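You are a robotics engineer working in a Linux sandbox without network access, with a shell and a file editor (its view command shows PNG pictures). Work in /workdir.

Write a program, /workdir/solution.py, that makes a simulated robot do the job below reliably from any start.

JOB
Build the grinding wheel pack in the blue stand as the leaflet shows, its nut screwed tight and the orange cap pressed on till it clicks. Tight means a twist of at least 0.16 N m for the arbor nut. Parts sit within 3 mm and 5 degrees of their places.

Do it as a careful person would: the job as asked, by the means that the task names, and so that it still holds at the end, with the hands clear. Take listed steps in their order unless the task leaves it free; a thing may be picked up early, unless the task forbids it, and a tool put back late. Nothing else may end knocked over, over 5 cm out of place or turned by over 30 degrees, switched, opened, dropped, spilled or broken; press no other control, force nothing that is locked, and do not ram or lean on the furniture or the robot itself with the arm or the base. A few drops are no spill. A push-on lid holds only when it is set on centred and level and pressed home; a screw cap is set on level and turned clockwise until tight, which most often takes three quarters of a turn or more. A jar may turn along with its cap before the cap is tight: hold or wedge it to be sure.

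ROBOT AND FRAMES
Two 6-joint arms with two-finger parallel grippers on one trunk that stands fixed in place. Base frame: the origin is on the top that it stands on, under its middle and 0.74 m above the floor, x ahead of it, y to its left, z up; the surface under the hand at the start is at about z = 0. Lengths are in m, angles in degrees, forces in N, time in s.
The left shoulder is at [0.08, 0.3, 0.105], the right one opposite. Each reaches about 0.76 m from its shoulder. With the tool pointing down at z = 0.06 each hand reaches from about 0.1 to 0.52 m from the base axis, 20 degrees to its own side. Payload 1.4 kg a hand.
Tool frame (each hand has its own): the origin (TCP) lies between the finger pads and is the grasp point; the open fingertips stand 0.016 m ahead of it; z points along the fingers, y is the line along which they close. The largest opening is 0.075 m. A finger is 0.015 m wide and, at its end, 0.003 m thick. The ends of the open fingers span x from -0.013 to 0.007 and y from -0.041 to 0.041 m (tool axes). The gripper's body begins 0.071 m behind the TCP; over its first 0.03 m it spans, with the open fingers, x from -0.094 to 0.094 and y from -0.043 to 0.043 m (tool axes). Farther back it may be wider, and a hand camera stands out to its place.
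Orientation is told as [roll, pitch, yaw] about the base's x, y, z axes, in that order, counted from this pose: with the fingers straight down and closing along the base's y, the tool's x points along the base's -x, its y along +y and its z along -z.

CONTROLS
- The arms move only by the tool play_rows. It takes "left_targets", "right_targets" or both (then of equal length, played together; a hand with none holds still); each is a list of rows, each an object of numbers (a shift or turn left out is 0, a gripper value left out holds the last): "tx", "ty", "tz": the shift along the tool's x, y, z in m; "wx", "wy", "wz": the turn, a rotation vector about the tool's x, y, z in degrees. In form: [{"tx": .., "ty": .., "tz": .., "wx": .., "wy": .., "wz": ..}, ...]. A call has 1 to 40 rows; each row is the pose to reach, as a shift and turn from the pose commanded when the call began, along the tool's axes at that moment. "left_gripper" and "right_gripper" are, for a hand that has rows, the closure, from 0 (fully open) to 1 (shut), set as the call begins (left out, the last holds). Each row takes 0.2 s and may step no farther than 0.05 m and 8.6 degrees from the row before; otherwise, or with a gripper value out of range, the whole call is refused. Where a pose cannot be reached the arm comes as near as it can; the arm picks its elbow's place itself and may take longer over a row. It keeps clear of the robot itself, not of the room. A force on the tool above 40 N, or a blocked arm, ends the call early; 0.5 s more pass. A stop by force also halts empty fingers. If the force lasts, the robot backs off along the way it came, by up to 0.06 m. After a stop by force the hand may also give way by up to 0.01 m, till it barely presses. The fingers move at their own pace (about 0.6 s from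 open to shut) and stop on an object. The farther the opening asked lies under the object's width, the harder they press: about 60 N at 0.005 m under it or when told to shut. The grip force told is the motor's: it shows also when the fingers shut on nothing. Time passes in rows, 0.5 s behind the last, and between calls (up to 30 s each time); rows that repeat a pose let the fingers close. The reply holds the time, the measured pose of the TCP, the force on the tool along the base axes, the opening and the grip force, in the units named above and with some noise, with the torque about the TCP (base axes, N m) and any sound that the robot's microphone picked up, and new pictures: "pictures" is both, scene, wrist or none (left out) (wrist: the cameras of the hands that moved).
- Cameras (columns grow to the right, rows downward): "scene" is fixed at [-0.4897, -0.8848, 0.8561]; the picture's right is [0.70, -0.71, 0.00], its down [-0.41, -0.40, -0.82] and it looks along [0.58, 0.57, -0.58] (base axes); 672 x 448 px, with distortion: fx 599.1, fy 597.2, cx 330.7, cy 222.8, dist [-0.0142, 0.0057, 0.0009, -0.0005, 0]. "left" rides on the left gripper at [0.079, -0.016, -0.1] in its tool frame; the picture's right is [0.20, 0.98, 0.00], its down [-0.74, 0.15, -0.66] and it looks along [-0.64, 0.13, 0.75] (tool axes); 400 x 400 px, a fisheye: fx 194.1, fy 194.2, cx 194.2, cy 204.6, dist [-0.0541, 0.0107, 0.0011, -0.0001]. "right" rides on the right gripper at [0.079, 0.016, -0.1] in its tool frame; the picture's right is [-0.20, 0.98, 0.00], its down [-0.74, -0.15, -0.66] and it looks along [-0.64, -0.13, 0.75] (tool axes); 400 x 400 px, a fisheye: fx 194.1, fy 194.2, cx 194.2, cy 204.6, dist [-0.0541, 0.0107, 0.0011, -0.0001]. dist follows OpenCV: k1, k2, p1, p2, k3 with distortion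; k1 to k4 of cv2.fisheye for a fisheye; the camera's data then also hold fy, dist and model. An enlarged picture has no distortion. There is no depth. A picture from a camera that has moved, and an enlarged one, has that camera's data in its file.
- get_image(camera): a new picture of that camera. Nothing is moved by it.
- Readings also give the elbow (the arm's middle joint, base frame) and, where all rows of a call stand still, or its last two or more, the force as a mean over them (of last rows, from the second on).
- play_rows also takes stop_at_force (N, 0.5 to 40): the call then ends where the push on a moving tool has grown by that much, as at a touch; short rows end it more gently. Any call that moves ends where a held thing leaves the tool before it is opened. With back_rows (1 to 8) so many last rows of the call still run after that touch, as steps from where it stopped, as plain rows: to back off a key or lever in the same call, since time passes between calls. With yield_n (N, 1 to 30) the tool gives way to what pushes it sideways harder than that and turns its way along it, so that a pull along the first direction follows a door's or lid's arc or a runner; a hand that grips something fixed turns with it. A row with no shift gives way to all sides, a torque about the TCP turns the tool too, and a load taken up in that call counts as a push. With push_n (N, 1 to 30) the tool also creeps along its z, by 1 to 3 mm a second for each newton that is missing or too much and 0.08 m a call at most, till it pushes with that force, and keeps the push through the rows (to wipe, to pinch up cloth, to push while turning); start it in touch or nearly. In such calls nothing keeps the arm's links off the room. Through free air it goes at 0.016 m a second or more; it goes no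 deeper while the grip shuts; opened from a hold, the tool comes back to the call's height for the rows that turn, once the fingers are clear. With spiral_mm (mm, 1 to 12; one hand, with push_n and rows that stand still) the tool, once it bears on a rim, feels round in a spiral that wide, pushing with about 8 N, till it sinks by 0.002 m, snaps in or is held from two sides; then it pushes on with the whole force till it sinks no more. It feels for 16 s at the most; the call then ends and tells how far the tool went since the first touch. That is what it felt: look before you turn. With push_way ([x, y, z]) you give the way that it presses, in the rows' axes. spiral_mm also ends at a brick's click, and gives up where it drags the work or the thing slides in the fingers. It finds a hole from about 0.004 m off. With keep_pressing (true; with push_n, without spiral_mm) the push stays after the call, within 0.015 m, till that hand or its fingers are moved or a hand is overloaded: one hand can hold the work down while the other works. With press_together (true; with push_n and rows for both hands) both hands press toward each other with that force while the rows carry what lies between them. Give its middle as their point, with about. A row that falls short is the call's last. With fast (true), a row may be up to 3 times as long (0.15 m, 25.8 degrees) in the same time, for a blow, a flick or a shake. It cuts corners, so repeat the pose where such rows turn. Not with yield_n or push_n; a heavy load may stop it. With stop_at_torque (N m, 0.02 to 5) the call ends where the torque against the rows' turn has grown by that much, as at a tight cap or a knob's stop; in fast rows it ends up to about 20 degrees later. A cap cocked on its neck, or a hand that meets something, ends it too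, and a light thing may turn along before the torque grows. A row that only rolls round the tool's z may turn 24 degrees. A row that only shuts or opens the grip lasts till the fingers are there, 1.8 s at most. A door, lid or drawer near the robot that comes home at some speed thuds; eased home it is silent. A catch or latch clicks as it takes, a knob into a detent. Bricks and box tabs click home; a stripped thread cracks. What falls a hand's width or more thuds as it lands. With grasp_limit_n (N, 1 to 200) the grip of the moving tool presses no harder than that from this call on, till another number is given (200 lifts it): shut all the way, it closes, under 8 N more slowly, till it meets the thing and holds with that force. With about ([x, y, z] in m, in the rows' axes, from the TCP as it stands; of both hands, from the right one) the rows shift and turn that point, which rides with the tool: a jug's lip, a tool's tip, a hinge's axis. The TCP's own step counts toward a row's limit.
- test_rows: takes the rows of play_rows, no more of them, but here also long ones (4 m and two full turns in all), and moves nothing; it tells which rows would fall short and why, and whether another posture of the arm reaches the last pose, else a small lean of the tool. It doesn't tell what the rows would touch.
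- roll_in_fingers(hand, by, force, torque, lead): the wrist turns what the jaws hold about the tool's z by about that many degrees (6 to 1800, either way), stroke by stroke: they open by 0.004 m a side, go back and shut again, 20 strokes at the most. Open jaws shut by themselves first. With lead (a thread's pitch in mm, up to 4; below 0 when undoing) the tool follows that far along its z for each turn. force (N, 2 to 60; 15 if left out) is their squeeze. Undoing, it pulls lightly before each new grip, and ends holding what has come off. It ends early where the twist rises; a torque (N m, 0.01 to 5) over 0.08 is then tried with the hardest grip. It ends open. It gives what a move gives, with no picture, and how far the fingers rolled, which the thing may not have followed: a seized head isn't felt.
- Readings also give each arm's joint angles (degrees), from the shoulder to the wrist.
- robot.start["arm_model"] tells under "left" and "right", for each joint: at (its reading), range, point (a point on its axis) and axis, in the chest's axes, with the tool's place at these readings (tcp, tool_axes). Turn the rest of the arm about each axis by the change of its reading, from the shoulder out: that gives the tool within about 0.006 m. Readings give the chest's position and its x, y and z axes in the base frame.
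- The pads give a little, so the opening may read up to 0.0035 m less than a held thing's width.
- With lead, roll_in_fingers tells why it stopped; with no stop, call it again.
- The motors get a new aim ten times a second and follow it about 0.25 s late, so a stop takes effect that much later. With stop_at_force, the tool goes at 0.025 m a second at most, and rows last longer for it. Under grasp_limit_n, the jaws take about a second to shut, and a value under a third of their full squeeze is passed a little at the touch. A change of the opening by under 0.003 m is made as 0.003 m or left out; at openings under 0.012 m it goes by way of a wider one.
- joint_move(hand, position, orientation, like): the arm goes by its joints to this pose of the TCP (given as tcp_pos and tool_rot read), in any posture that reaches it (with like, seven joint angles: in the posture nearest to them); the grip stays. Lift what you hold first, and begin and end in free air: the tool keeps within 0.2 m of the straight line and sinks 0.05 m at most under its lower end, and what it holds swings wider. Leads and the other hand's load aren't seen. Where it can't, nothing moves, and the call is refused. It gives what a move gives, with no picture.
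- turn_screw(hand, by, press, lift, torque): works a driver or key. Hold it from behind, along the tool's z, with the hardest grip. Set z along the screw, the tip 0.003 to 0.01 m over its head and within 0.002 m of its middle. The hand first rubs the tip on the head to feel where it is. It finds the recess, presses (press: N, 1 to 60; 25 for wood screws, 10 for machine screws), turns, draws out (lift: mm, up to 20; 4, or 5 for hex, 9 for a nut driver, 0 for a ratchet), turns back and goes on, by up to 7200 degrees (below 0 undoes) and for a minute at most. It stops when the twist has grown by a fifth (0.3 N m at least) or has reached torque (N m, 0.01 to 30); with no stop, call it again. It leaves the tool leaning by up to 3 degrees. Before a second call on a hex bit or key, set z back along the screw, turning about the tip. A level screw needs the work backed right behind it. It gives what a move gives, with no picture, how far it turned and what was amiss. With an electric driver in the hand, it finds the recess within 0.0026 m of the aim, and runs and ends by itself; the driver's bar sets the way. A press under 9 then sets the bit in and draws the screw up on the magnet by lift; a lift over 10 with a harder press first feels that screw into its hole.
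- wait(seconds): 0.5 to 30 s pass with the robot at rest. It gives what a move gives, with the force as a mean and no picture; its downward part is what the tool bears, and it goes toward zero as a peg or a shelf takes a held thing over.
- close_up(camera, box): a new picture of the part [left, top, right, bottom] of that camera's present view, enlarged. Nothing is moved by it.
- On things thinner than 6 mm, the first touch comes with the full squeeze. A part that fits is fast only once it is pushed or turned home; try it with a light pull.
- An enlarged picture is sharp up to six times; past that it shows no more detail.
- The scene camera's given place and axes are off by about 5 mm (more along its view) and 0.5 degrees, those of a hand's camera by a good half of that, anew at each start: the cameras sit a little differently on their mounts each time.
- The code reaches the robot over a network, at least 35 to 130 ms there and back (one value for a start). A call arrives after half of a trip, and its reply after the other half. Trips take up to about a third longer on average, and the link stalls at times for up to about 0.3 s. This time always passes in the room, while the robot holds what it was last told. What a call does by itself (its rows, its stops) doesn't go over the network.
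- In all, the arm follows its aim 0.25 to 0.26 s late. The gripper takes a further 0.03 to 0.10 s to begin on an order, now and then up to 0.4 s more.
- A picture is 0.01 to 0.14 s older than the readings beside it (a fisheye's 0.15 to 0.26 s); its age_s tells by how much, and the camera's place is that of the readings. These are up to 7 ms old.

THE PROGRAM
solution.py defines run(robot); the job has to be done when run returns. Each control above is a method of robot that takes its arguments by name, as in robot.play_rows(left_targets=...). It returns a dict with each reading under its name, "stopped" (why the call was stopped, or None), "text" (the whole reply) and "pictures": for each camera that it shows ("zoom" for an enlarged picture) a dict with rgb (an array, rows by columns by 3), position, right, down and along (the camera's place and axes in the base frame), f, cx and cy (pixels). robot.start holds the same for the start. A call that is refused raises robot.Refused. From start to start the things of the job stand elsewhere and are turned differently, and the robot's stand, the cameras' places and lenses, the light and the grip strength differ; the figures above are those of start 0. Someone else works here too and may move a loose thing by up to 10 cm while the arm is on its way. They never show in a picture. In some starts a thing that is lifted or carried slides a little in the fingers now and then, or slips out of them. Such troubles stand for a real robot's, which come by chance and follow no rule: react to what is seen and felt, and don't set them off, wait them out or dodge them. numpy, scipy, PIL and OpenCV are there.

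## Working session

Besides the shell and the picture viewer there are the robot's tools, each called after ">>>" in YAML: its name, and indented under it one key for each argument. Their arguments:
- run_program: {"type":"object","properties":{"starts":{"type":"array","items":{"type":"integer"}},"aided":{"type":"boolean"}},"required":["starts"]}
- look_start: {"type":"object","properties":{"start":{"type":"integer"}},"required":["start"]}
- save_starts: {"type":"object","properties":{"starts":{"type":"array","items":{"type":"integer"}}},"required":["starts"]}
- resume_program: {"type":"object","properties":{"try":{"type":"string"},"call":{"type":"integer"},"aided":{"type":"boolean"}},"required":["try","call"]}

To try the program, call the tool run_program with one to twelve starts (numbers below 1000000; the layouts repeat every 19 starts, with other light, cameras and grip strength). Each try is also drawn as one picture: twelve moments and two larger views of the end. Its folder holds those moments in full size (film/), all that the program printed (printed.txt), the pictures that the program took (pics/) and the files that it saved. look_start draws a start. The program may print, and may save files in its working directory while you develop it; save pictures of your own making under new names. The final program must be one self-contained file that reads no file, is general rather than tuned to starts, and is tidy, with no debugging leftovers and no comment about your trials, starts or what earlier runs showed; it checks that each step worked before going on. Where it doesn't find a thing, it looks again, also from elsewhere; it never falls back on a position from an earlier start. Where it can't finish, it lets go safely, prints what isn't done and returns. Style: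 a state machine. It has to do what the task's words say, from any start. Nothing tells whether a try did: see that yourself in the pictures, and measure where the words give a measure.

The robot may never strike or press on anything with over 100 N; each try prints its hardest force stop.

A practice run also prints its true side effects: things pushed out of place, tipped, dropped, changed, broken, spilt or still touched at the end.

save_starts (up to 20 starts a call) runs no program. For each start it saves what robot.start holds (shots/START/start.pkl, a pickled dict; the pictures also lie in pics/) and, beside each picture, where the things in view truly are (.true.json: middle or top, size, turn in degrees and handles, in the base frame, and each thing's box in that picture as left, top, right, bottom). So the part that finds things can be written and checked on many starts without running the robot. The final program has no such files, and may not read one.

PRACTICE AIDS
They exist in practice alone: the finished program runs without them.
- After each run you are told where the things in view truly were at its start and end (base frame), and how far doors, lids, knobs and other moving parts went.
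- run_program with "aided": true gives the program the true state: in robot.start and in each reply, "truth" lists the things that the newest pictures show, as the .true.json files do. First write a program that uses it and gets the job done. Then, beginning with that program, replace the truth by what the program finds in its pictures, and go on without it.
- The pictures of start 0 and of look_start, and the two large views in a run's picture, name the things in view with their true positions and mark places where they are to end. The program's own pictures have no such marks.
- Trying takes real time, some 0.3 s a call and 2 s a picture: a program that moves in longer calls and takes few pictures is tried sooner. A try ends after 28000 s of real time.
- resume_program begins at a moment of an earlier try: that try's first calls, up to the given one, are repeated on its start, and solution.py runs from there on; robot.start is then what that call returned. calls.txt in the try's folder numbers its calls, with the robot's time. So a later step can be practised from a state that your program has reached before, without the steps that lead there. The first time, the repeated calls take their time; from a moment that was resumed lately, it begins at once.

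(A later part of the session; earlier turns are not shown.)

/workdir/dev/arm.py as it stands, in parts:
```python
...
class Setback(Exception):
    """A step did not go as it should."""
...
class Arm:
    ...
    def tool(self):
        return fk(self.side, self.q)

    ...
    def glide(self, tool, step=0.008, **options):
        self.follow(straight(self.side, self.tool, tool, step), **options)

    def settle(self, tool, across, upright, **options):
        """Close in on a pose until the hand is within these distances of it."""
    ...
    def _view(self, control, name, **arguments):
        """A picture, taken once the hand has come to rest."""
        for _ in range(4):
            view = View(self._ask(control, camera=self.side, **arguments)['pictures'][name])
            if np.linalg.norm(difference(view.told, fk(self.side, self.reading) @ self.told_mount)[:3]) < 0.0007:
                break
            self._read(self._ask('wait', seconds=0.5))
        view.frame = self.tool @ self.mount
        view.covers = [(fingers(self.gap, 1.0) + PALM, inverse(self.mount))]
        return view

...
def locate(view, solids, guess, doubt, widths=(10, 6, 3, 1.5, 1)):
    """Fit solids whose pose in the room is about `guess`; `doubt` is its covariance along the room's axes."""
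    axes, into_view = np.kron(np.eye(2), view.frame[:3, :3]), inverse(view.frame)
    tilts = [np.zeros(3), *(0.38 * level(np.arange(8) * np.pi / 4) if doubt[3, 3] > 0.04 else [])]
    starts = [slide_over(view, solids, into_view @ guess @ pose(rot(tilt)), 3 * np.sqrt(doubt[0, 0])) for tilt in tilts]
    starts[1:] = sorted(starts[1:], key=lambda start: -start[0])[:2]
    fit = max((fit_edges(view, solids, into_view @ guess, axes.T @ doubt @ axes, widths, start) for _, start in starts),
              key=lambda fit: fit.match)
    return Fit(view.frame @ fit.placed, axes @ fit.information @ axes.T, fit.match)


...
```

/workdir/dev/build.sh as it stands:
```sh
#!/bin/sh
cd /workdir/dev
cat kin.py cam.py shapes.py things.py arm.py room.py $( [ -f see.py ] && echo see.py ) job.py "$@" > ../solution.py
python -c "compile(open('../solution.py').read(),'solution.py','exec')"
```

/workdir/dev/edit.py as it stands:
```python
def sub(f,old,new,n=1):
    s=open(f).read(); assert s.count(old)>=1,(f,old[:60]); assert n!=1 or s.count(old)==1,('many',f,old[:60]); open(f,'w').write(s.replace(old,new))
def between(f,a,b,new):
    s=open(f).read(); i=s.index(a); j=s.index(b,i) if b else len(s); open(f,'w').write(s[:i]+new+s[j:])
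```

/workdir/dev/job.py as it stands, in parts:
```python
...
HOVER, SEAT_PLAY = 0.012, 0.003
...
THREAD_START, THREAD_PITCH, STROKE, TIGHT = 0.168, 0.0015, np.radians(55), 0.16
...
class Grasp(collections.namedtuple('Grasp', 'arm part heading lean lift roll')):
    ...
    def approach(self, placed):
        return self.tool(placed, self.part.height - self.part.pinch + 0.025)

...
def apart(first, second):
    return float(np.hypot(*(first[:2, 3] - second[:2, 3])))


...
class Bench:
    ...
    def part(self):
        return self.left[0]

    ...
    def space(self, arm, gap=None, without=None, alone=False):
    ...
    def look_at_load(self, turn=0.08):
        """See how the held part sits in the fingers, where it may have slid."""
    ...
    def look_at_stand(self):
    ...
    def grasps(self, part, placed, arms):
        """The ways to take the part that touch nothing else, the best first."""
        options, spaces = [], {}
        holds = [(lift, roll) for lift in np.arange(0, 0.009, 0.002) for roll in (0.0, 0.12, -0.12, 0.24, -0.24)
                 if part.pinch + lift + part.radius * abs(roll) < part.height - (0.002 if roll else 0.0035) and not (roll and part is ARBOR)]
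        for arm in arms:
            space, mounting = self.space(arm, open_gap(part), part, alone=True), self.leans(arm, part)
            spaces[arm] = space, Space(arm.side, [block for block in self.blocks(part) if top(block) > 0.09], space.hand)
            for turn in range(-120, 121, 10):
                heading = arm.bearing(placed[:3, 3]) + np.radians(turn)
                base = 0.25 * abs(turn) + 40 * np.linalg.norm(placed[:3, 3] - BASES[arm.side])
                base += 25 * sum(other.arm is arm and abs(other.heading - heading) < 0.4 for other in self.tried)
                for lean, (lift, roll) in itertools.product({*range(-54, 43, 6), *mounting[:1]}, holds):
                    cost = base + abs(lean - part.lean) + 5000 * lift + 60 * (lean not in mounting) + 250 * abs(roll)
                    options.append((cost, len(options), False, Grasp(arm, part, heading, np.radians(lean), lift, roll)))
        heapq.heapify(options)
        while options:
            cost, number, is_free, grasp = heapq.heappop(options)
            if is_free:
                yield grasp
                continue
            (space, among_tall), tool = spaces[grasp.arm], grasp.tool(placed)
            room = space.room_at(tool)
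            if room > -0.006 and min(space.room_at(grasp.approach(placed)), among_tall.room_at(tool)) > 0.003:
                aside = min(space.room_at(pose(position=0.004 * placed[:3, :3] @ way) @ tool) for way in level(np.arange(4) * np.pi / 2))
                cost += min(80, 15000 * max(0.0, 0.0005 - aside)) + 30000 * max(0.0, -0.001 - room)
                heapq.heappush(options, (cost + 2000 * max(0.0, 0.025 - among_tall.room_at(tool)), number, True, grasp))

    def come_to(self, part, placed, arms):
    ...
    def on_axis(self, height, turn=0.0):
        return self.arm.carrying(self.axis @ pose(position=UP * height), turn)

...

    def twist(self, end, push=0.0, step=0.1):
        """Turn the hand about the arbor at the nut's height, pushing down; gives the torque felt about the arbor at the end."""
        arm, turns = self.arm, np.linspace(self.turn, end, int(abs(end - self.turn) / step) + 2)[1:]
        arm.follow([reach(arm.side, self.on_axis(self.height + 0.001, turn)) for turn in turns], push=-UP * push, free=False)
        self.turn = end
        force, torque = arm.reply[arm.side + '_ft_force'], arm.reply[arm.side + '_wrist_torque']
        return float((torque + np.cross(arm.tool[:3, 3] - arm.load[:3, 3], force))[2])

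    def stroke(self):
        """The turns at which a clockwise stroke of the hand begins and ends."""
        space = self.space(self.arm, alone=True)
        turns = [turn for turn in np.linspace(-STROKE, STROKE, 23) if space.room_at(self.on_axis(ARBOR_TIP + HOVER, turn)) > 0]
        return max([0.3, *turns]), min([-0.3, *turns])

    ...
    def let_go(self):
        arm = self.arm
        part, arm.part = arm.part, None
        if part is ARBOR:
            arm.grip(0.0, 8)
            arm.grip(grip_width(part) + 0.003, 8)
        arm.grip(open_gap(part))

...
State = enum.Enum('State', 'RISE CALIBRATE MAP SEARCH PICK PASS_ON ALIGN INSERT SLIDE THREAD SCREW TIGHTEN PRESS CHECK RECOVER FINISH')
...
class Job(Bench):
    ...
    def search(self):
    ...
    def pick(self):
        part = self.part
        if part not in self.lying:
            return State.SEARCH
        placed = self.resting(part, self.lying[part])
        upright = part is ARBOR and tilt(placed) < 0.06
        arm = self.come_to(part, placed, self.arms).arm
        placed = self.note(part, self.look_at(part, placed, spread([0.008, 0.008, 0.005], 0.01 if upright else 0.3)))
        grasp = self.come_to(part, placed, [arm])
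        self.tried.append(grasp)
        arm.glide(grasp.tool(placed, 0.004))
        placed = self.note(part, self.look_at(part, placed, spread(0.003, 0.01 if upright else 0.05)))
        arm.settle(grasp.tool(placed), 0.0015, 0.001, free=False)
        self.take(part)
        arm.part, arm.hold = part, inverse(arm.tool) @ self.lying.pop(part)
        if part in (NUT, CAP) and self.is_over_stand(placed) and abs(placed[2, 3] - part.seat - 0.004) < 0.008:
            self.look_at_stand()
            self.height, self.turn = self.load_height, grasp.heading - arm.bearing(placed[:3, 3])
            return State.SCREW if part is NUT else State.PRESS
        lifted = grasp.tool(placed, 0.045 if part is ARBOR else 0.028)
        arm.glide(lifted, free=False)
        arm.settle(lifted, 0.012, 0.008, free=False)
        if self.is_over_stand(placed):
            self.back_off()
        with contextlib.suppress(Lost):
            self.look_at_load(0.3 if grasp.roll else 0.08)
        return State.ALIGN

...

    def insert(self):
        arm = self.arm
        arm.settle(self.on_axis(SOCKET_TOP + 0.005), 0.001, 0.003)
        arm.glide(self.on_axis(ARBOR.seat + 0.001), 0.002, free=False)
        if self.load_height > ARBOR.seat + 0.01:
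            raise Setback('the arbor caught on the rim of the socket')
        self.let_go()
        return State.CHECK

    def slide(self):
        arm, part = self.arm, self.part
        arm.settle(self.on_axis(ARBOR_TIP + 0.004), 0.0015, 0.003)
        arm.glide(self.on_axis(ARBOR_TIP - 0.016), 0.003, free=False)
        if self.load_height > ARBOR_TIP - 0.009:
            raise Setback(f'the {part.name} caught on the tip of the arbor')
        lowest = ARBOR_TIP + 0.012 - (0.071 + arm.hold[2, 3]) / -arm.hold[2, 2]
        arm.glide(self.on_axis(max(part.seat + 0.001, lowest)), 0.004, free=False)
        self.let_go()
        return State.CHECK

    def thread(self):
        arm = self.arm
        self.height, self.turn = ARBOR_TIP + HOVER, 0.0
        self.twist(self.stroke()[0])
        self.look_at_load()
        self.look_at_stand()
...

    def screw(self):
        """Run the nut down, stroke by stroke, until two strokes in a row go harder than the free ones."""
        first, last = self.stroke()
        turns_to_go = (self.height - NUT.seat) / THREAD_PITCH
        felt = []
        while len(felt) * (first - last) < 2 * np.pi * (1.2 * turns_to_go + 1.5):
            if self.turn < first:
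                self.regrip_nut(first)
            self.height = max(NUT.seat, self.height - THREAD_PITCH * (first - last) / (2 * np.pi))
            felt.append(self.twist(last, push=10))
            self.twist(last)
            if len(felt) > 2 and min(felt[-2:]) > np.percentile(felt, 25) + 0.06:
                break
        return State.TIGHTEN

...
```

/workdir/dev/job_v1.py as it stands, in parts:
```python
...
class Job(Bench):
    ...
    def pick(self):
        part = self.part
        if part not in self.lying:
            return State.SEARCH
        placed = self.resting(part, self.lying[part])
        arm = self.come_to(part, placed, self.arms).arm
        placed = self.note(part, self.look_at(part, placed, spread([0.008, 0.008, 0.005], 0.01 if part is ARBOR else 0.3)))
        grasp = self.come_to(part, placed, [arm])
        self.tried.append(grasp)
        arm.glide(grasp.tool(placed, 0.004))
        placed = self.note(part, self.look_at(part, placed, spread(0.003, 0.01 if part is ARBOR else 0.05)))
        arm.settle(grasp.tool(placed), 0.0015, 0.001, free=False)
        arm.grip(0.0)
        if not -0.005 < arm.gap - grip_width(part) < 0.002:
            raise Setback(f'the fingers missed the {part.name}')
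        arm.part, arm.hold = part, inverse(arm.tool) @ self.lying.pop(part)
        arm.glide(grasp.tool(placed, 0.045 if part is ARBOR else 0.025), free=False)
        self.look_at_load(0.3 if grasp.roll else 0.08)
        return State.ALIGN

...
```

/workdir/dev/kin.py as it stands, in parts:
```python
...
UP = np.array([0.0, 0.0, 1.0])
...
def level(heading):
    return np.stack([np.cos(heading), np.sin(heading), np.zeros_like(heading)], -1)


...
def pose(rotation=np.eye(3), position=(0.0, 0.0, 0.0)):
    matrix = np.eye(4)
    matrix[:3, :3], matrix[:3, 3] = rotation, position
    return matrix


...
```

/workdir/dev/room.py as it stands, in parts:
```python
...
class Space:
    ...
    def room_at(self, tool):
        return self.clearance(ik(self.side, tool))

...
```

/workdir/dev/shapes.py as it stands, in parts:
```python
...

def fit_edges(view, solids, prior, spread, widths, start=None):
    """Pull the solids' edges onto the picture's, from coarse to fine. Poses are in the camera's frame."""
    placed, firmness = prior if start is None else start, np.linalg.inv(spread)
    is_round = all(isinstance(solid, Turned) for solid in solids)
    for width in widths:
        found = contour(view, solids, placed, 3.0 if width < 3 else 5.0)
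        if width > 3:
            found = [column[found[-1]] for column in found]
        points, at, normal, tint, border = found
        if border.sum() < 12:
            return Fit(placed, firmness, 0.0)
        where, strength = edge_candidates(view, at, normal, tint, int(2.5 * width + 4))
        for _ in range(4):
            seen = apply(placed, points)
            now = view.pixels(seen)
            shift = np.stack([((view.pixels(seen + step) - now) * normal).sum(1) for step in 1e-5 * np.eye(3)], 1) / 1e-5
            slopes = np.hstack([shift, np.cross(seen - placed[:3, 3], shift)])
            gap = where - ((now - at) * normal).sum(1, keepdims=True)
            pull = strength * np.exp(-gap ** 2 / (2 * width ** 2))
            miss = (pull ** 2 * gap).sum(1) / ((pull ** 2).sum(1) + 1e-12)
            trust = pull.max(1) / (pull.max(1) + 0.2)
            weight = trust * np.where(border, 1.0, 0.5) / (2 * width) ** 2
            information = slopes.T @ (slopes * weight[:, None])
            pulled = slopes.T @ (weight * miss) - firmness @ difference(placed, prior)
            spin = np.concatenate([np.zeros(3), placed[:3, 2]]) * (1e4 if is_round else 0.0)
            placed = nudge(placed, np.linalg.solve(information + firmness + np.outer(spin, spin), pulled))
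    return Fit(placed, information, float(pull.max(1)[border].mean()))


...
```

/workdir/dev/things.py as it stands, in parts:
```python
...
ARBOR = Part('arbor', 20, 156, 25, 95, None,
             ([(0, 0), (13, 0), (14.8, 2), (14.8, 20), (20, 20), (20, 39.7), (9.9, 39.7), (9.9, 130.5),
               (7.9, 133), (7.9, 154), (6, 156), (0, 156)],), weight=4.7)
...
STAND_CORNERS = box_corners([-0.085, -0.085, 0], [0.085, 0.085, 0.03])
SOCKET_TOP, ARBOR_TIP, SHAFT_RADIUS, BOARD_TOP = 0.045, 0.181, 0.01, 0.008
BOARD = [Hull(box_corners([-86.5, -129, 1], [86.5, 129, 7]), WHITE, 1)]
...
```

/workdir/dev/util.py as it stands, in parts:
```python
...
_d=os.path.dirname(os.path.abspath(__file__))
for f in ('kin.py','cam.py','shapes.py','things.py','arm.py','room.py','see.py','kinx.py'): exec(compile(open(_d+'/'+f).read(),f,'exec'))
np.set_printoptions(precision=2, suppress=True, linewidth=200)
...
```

```bash
cd /workdir/dev; cat edit.py; python - <<'E'
from edit import *
sub('arm.py',"< 0.0007:","< 0.002:")
sub('arm.py',"""    fit = max((fit_edges(view, solids, into_view @ guess, axes.T @ doubt @ axes, widths, start) for _, start in starts),
              key=lambda fit: fit.match)
""","""    attempts = [(widths, start) for _, start in starts] + [(widths[-3:], starts[0][1]), (widths[-3:], into_view @ guess)]
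    fit = max((fit_edges(view, solids, into_view @ guess, axes.T @ doubt @ axes, *attempt) for attempt in attempts),
              key=lambda fit: fit.match)
""")
sub('shapes.py',"def fit_edges(view, solids, prior, spread, widths, start=None):","def fit_edges(view, solids, prior, doubt, widths, placed):")
sub('shapes.py',"    placed, firmness = prior if start is None else start, np.linalg.inv(spread)\n","    firmness = np.linalg.inv(doubt)\n")
sub('job.py',"""            if room > -0.006 and min(space.room_at(grasp.approach(placed)), among_tall.room_at(tool)) > 0.003:
                aside = min(space.room_at(pose(position=0.004 * placed[:3, :3] @ way) @ tool) for way in level(np.arange(4) * np.pi / 2))
                cost += min(80, 15000 * max(0.0, 0.0005 - aside)) + 30000 * max(0.0, -0.001 - room)
                heapq.heappush(options, (cost + 2000 * max(0.0, 0.025 - among_tall.room_at(tool)), number, True, grasp))
""","""            if room > -0.006 and space.room_at(grasp.approach(placed)) > 0.003:
                aside = min(space.room_at(pose(position=0.004 * placed[:3, :3] @ way) @ tool) for way in level(np.arange(4) * np.pi / 2))
                off_tall = min(among_tall.room_at(grasp.tool(placed, above)) for above in (0.0, 0.01, 0.02, 0.03))
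                cost += min(80, 15000 * max(0.0, 0.0005 - aside)) + 30000 * max(0.0, -0.001 - room)
                if off_tall > 0.002:
                    heapq.heappush(options, (cost + np.interp(off_tall, [0.002, 0.01, 0.025], [160, 30, 0]), number, True, grasp))
""")
sub('job.py',"base += 25 * sum(","base += 50 * sum(")
sub('job.py',"        arm.glide(grasp.tool(placed, 0.004))\n","        arm.settle(grasp.tool(placed, 0.004), 0.008, 0.008)\n")
sub('job.py',"""    def twist(self, end""","""    def hover(self, height, turn=0.0):
        \"\"\"Bring the held part onto the axis at this height, and see that it is there.\"\"\"
        for _ in range(4):
            self.arm.settle(self.on_axis(height, turn), 0.001, 0.003)
            self.look_at_stand()
            if apart(self.arm.load, self.axis @ pose(position=UP * height)) < 0.0014:
                break

    def lower(self, height, turn=0.0):
        \"\"\"Move the held part down the axis, a little at a time so that it never presses hard where it catches.\"\"\"
        for stage in [*np.arange(self.load_height - 0.018, height + 0.004, -0.018), height]:
            self.arm.glide(self.on_axis(stage, turn), 0.003, free=False)
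            if self.load_height > stage + 0.007:
                raise Setback(f'the {self.part.name} caught on its way down')

    def twist(self, end""")
between('job.py',"    def insert(self):","    def screw(self):",'''    def insert(self):
        self.hover(SOCKET_TOP + 0.005)
        self.lower(ARBOR.seat + 0.001)
        self.let_go()
        return State.CHECK

    def slide(self):
        hold = self.arm.hold
        palm_on_tip = ARBOR_TIP - (0.071 + hold[2, 3]) / -hold[2, 2]
        self.hover(ARBOR_TIP + 0.004)
        self.lower(max(self.part.seat + 0.001, palm_on_tip + 0.012))
        self.let_go()
        return State.CHECK

    def thread(self):
        self.height, self.turn = ARBOR_TIP + HOVER, 0.0
        self.twist(self.stroke()[0])
        self.look_at_load()
        self.look_at_stand()
        self.hover(ARBOR_TIP + 0.004, self.turn)
        self.lower(THREAD_START, self.turn)
        self.height = THREAD_START
        return State.SCREW

''')
E
grep -n "def insert" -B3 -A32 job.py; grep -n "def press" -A5 job.py; grep -n "fit_edges" *.py | grep -v "^t\|^x\|^exp\|old"
```

```text
def sub(f,old,new,n=1):
    s=open(f).read(); assert s.count(old)>=1,(f,old[:60]); assert n!=1 or s.count(old)==1,('many',f,old[:60]); open(f,'w').write(s.replace(old,new))
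def between(f,a,b,new):
    s=open(f).read(); i=s.index(a); j=s.index(b,i) if b else len(s); open(f,'w').write(s[:i]+new+s[j:])
468-        self.look_at_stand()
469-        return {ARBOR: State.INSERT, NUT: State.THREAD, CAP: State.PRESS}.get(part, State.SLIDE)
470-
471:    def insert(self):
472-        self.hover(SOCKET_TOP + 0.005)
473-        self.lower(ARBOR.seat + 0.001)
474-        self.let_go()
475-        return State.CHECK
476-
477-    def slide(self):
478-        hold = self.arm.hold
479-        palm_on_tip = ARBOR_TIP - (0.071 + hold[2, 3]) / -hold[2, 2]
480-        self.hover(ARBOR_TIP + 0.004)
481-        self.lower(max(self.part.seat + 0.001, palm_on_tip + 0.012))
482-        self.let_go()
483-        return State.CHECK
484-
485-    def thread(self):
486-        self.height, self.turn = ARBOR_TIP + HOVER, 0.0
487-        self.twist(self.stroke()[0])
488-        self.look_at_load()
489-        self.look_at_stand()
490-        self.hover(ARBOR_TIP + 0.004, self.turn)
491-        self.lower(THREAD_START, self.turn)
492-        self.height = THREAD_START
493-        return State.SCREW
494-
495-    def screw(self):
496-        """Run the nut down, stroke by stroke, until two strokes in a row go harder than the free ones."""
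497-        first, last = self.stroke()
498-        turns_to_go = (self.height - NUT.seat) / THREAD_PITCH
499-        felt = []
500-        while len(felt) * (first - last) < 2 * np.pi * (1.2 * turns_to_go + 1.5):
501-            if self.turn < first:
502-                self.regrip_nut(first)
503-            self.height = max(NUT.seat, self.height - THREAD_PITCH * (first - last) / (2 * np.pi))
524:    def press(self):
525-        arm = self.arm
526-        arm.settle(self.on_axis(min(self.load_height, ARBOR_TIP + 0.004)), 0.001, 0.003)
527-        for push in (0, 6, 12, 18, 24, 30):
528-            arm.glide(self.on_axis(self.load_height if push else CAP.seat), 0.002, push=-UP * push, free=False)
529-            self.is_fast = any(sound in arm.reply['text'] for sound in ('snap', 'click'))
arm.py:220:    fit = max((fit_edges(view, solids, into_view @ guess, axes.T @ doubt @ axes, *attempt) for attempt in attempts),
shapes.py:141:def fit_edges(view, solids, prior, doubt, widths, placed):
```

```bash
cd /workdir; python - <<'E'
import glob,re,numpy as np
# final miss at the end of the last descending move in each insert/slide/thread
R={}
for f in glob.glob('runs/03[47]_*/log.txt'):
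    L=open(f).read().split('\n'); st=None
    for i,l in enumerate(L):
        m=re.search(r'== (\w+) (.*)',l)
        if m:
            if st and st[0] in('insert','slide','thread') and m.group(1)!='recover': R.setdefault(st[1],[]).append(last)
            st=m.groups()
        m=re.search(r'move . \d+ miss \[([^\]]*)\]',l)
        if m: last=float(m.group(1).split()[2])
for k,v in R.items(): print(k,np.round(sorted(v),0))
E
```

```text
arbor [-1. -0. -0. -0. -0.  0.  0.  0.  1.  1.  1.  1.  1.  1.  2.  2.  2.  2.]
first red spacer [ 1.  1.  2.  2.  2.  2.  2.  2.  2.  2.  3.  3.  3.  3.  4.  4.  4. 11.]
gold flat wheel [2. 2. 2. 2. 2. 2. 2. 2. 2. 2. 2. 2. 2. 3. 3. 3. 4. 4.]
blue spacer [ 0.  0.  0.  0.  0.  1.  1.  1.  1.  1.  1.  1.  2.  2.  2.  3.  6. 16.]
green bevel wheel [-1. -1. -1. -1. -1. -1. -1. -0. -0. -0.  0.  0.  0.  0.  0.  0.  1.  3.]
second red spacer [-0. -0. -0. -0.  0.  0.  0.  0.  1.  1.  1.  1.  2.  2.  3.  4. 10. 29.]
purple cup wheel [-0. -0. -0. -0. -0. -0. -0.  0.  0.  0.  0.  0.  0.  0.  0.  1.  2.  3.]
yellow spacer [-1. -1. -1. -0. -0. -0. -0. -0. -0.  0.  0.  0.  0.  0.  1.  1.  1.  2.]
brass washer [-1. -1. -1. -1. -0. -0. -0. -0.  0.  0.  0.  0.  0.  0.  1.  1.  1.  5.]
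arbor nut [-0.  0.  0.  0.  0.  0.  0.  0.  0.  0.  0.  1.  1.  1.  1.  1.  1.  1.]
```

```bash
cd /workdir/dev; python - <<'E'
from edit import *
between('job.py',"    def lower(self","    def twist(self",'''    def lower(self, height, at_least, turn=0.0):
        """Move the held part down the axis, a little at a time so that it never presses hard where it catches."""
        for stage in [*np.arange(self.load_height - 0.018, height + 0.004, -0.018), height]:
            self.arm.glide(self.on_axis(stage, turn), 0.003, free=False)
            if self.load_height > stage + 0.009:
                break
        if self.load_height > at_least:
            raise Setback(f'the {self.part.name} caught on its way down')

''')
sub('job.py',"self.lower(ARBOR.seat + 0.001)","self.lower(ARBOR.seat + 0.001, ARBOR.seat + 0.01)")
sub('job.py',"""        hold = self.arm.hold
        palm""","""        hold, seat = self.arm.hold, self.part.seat
        palm""")
sub('job.py',"self.lower(max(self.part.seat + 0.001, palm_on_tip + 0.012))","self.lower(max(seat + 0.001, palm_on_tip + 0.012), max(seat + 0.012, SHAFT_TOP - 0.003))")
sub('job.py',"self.lower(THREAD_START, self.turn)","self.lower(THREAD_START, THREAD_START + 0.006, self.turn)")
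sub('things.py',"SOCKET_TOP, ARBOR_TIP, SHAFT_RADIUS, BOARD_TOP = 0.045, 0.181, 0.01, 0.008","SOCKET_TOP, SHAFT_TOP, ARBOR_TIP, SHAFT_RADIUS, BOARD_TOP = 0.045, 0.155, 0.181, 0.01, 0.008")
sub('job.py',"        arm.settle(self.on_axis(min(self.load_height, ARBOR_TIP + 0.004)), 0.001, 0.003)\n","        if self.load_height > ARBOR_TIP + 0.002:\n            self.hover(ARBOR_TIP + 0.004)\n")
E
./build.sh debug.py; timeout 900 python t26.py 2>&1 | tail -30 | cut -c1-250
```

```text
0 red(0.23,-0.25 t27): r T-60 L30 +0 roll-0.12; yell(0.14,-0.25 t0): l T-50 L42 +0 4s
1 cup(0.18,0.30 t0): r T10 L42 +0 roll0.12; arbo(0.51,0.31 t0): l T-70 L30 +0 5s
2 oran(0.28,-0.20 t0): l T0 L30 +0 3s
3 cup(0.17,0.34 t0): l T30 L16 +0 roll0.12 3s
4 bras(0.57,0.10 t0): l T-50 L38 +0 2s
5 red(0.52,-0.13 t0): r T50 L34 +0 2s
6 blue(0.16,-0.28 t17): l T120 L-36 +4 PASS; cup(0.48,0.15 t0): l T-50 L36 +0; bras(0.06,0.14 t0): l T-60 L30 +0 6s
7 red(0.18,-0.19 t0): r T-50 L36 +0; arbo(0.15,0.40 t0): l T90 L24 +0; oran(0.07,-0.15 t0): r T-60 L20 +0 2s
8 yell(0.20,-0.30 t0): r T-80 L30 +0 3s
9 arbo(0.26,0.03 t18): l T-20 L42 +0 PASS; oran(0.40,-0.20 t29): r T10 L30 +0 roll-0.12 2s
10  2s
11 red(0.18,-0.37 t0): r T80 L36 +0; arbo(0.56,0.13 t0): l T0 L24 +0 PASS; oran(0.13,-0.24 t0): r T-60 L-24 +0 PASS 6s
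12  2s
13  2s
14  2s
15 arbo(0.53,0.31 t0): l T-70 L30 +0 1s
16 red(0.22,-0.43 t18): r T50 L30 +0; yell(0.36,-0.56 t19): r T-50 L24 +0; arbo(0.51,0.17 t0): l T0 L24 +0 PASS 2s
17 cup(0.50,0.33 t0): l T-60 L30 +0 2s
18 blue(0.57,-0.13 t0): r T60 L42 +0; cup(0.16,0.33 t0): l T40 L-12 +0 PASS; arbo(0.49,0.39 t0): l T-60 L24 +0; oran(0.34,-0.30 t0): r T0 L12 +0 PASS 3s
```

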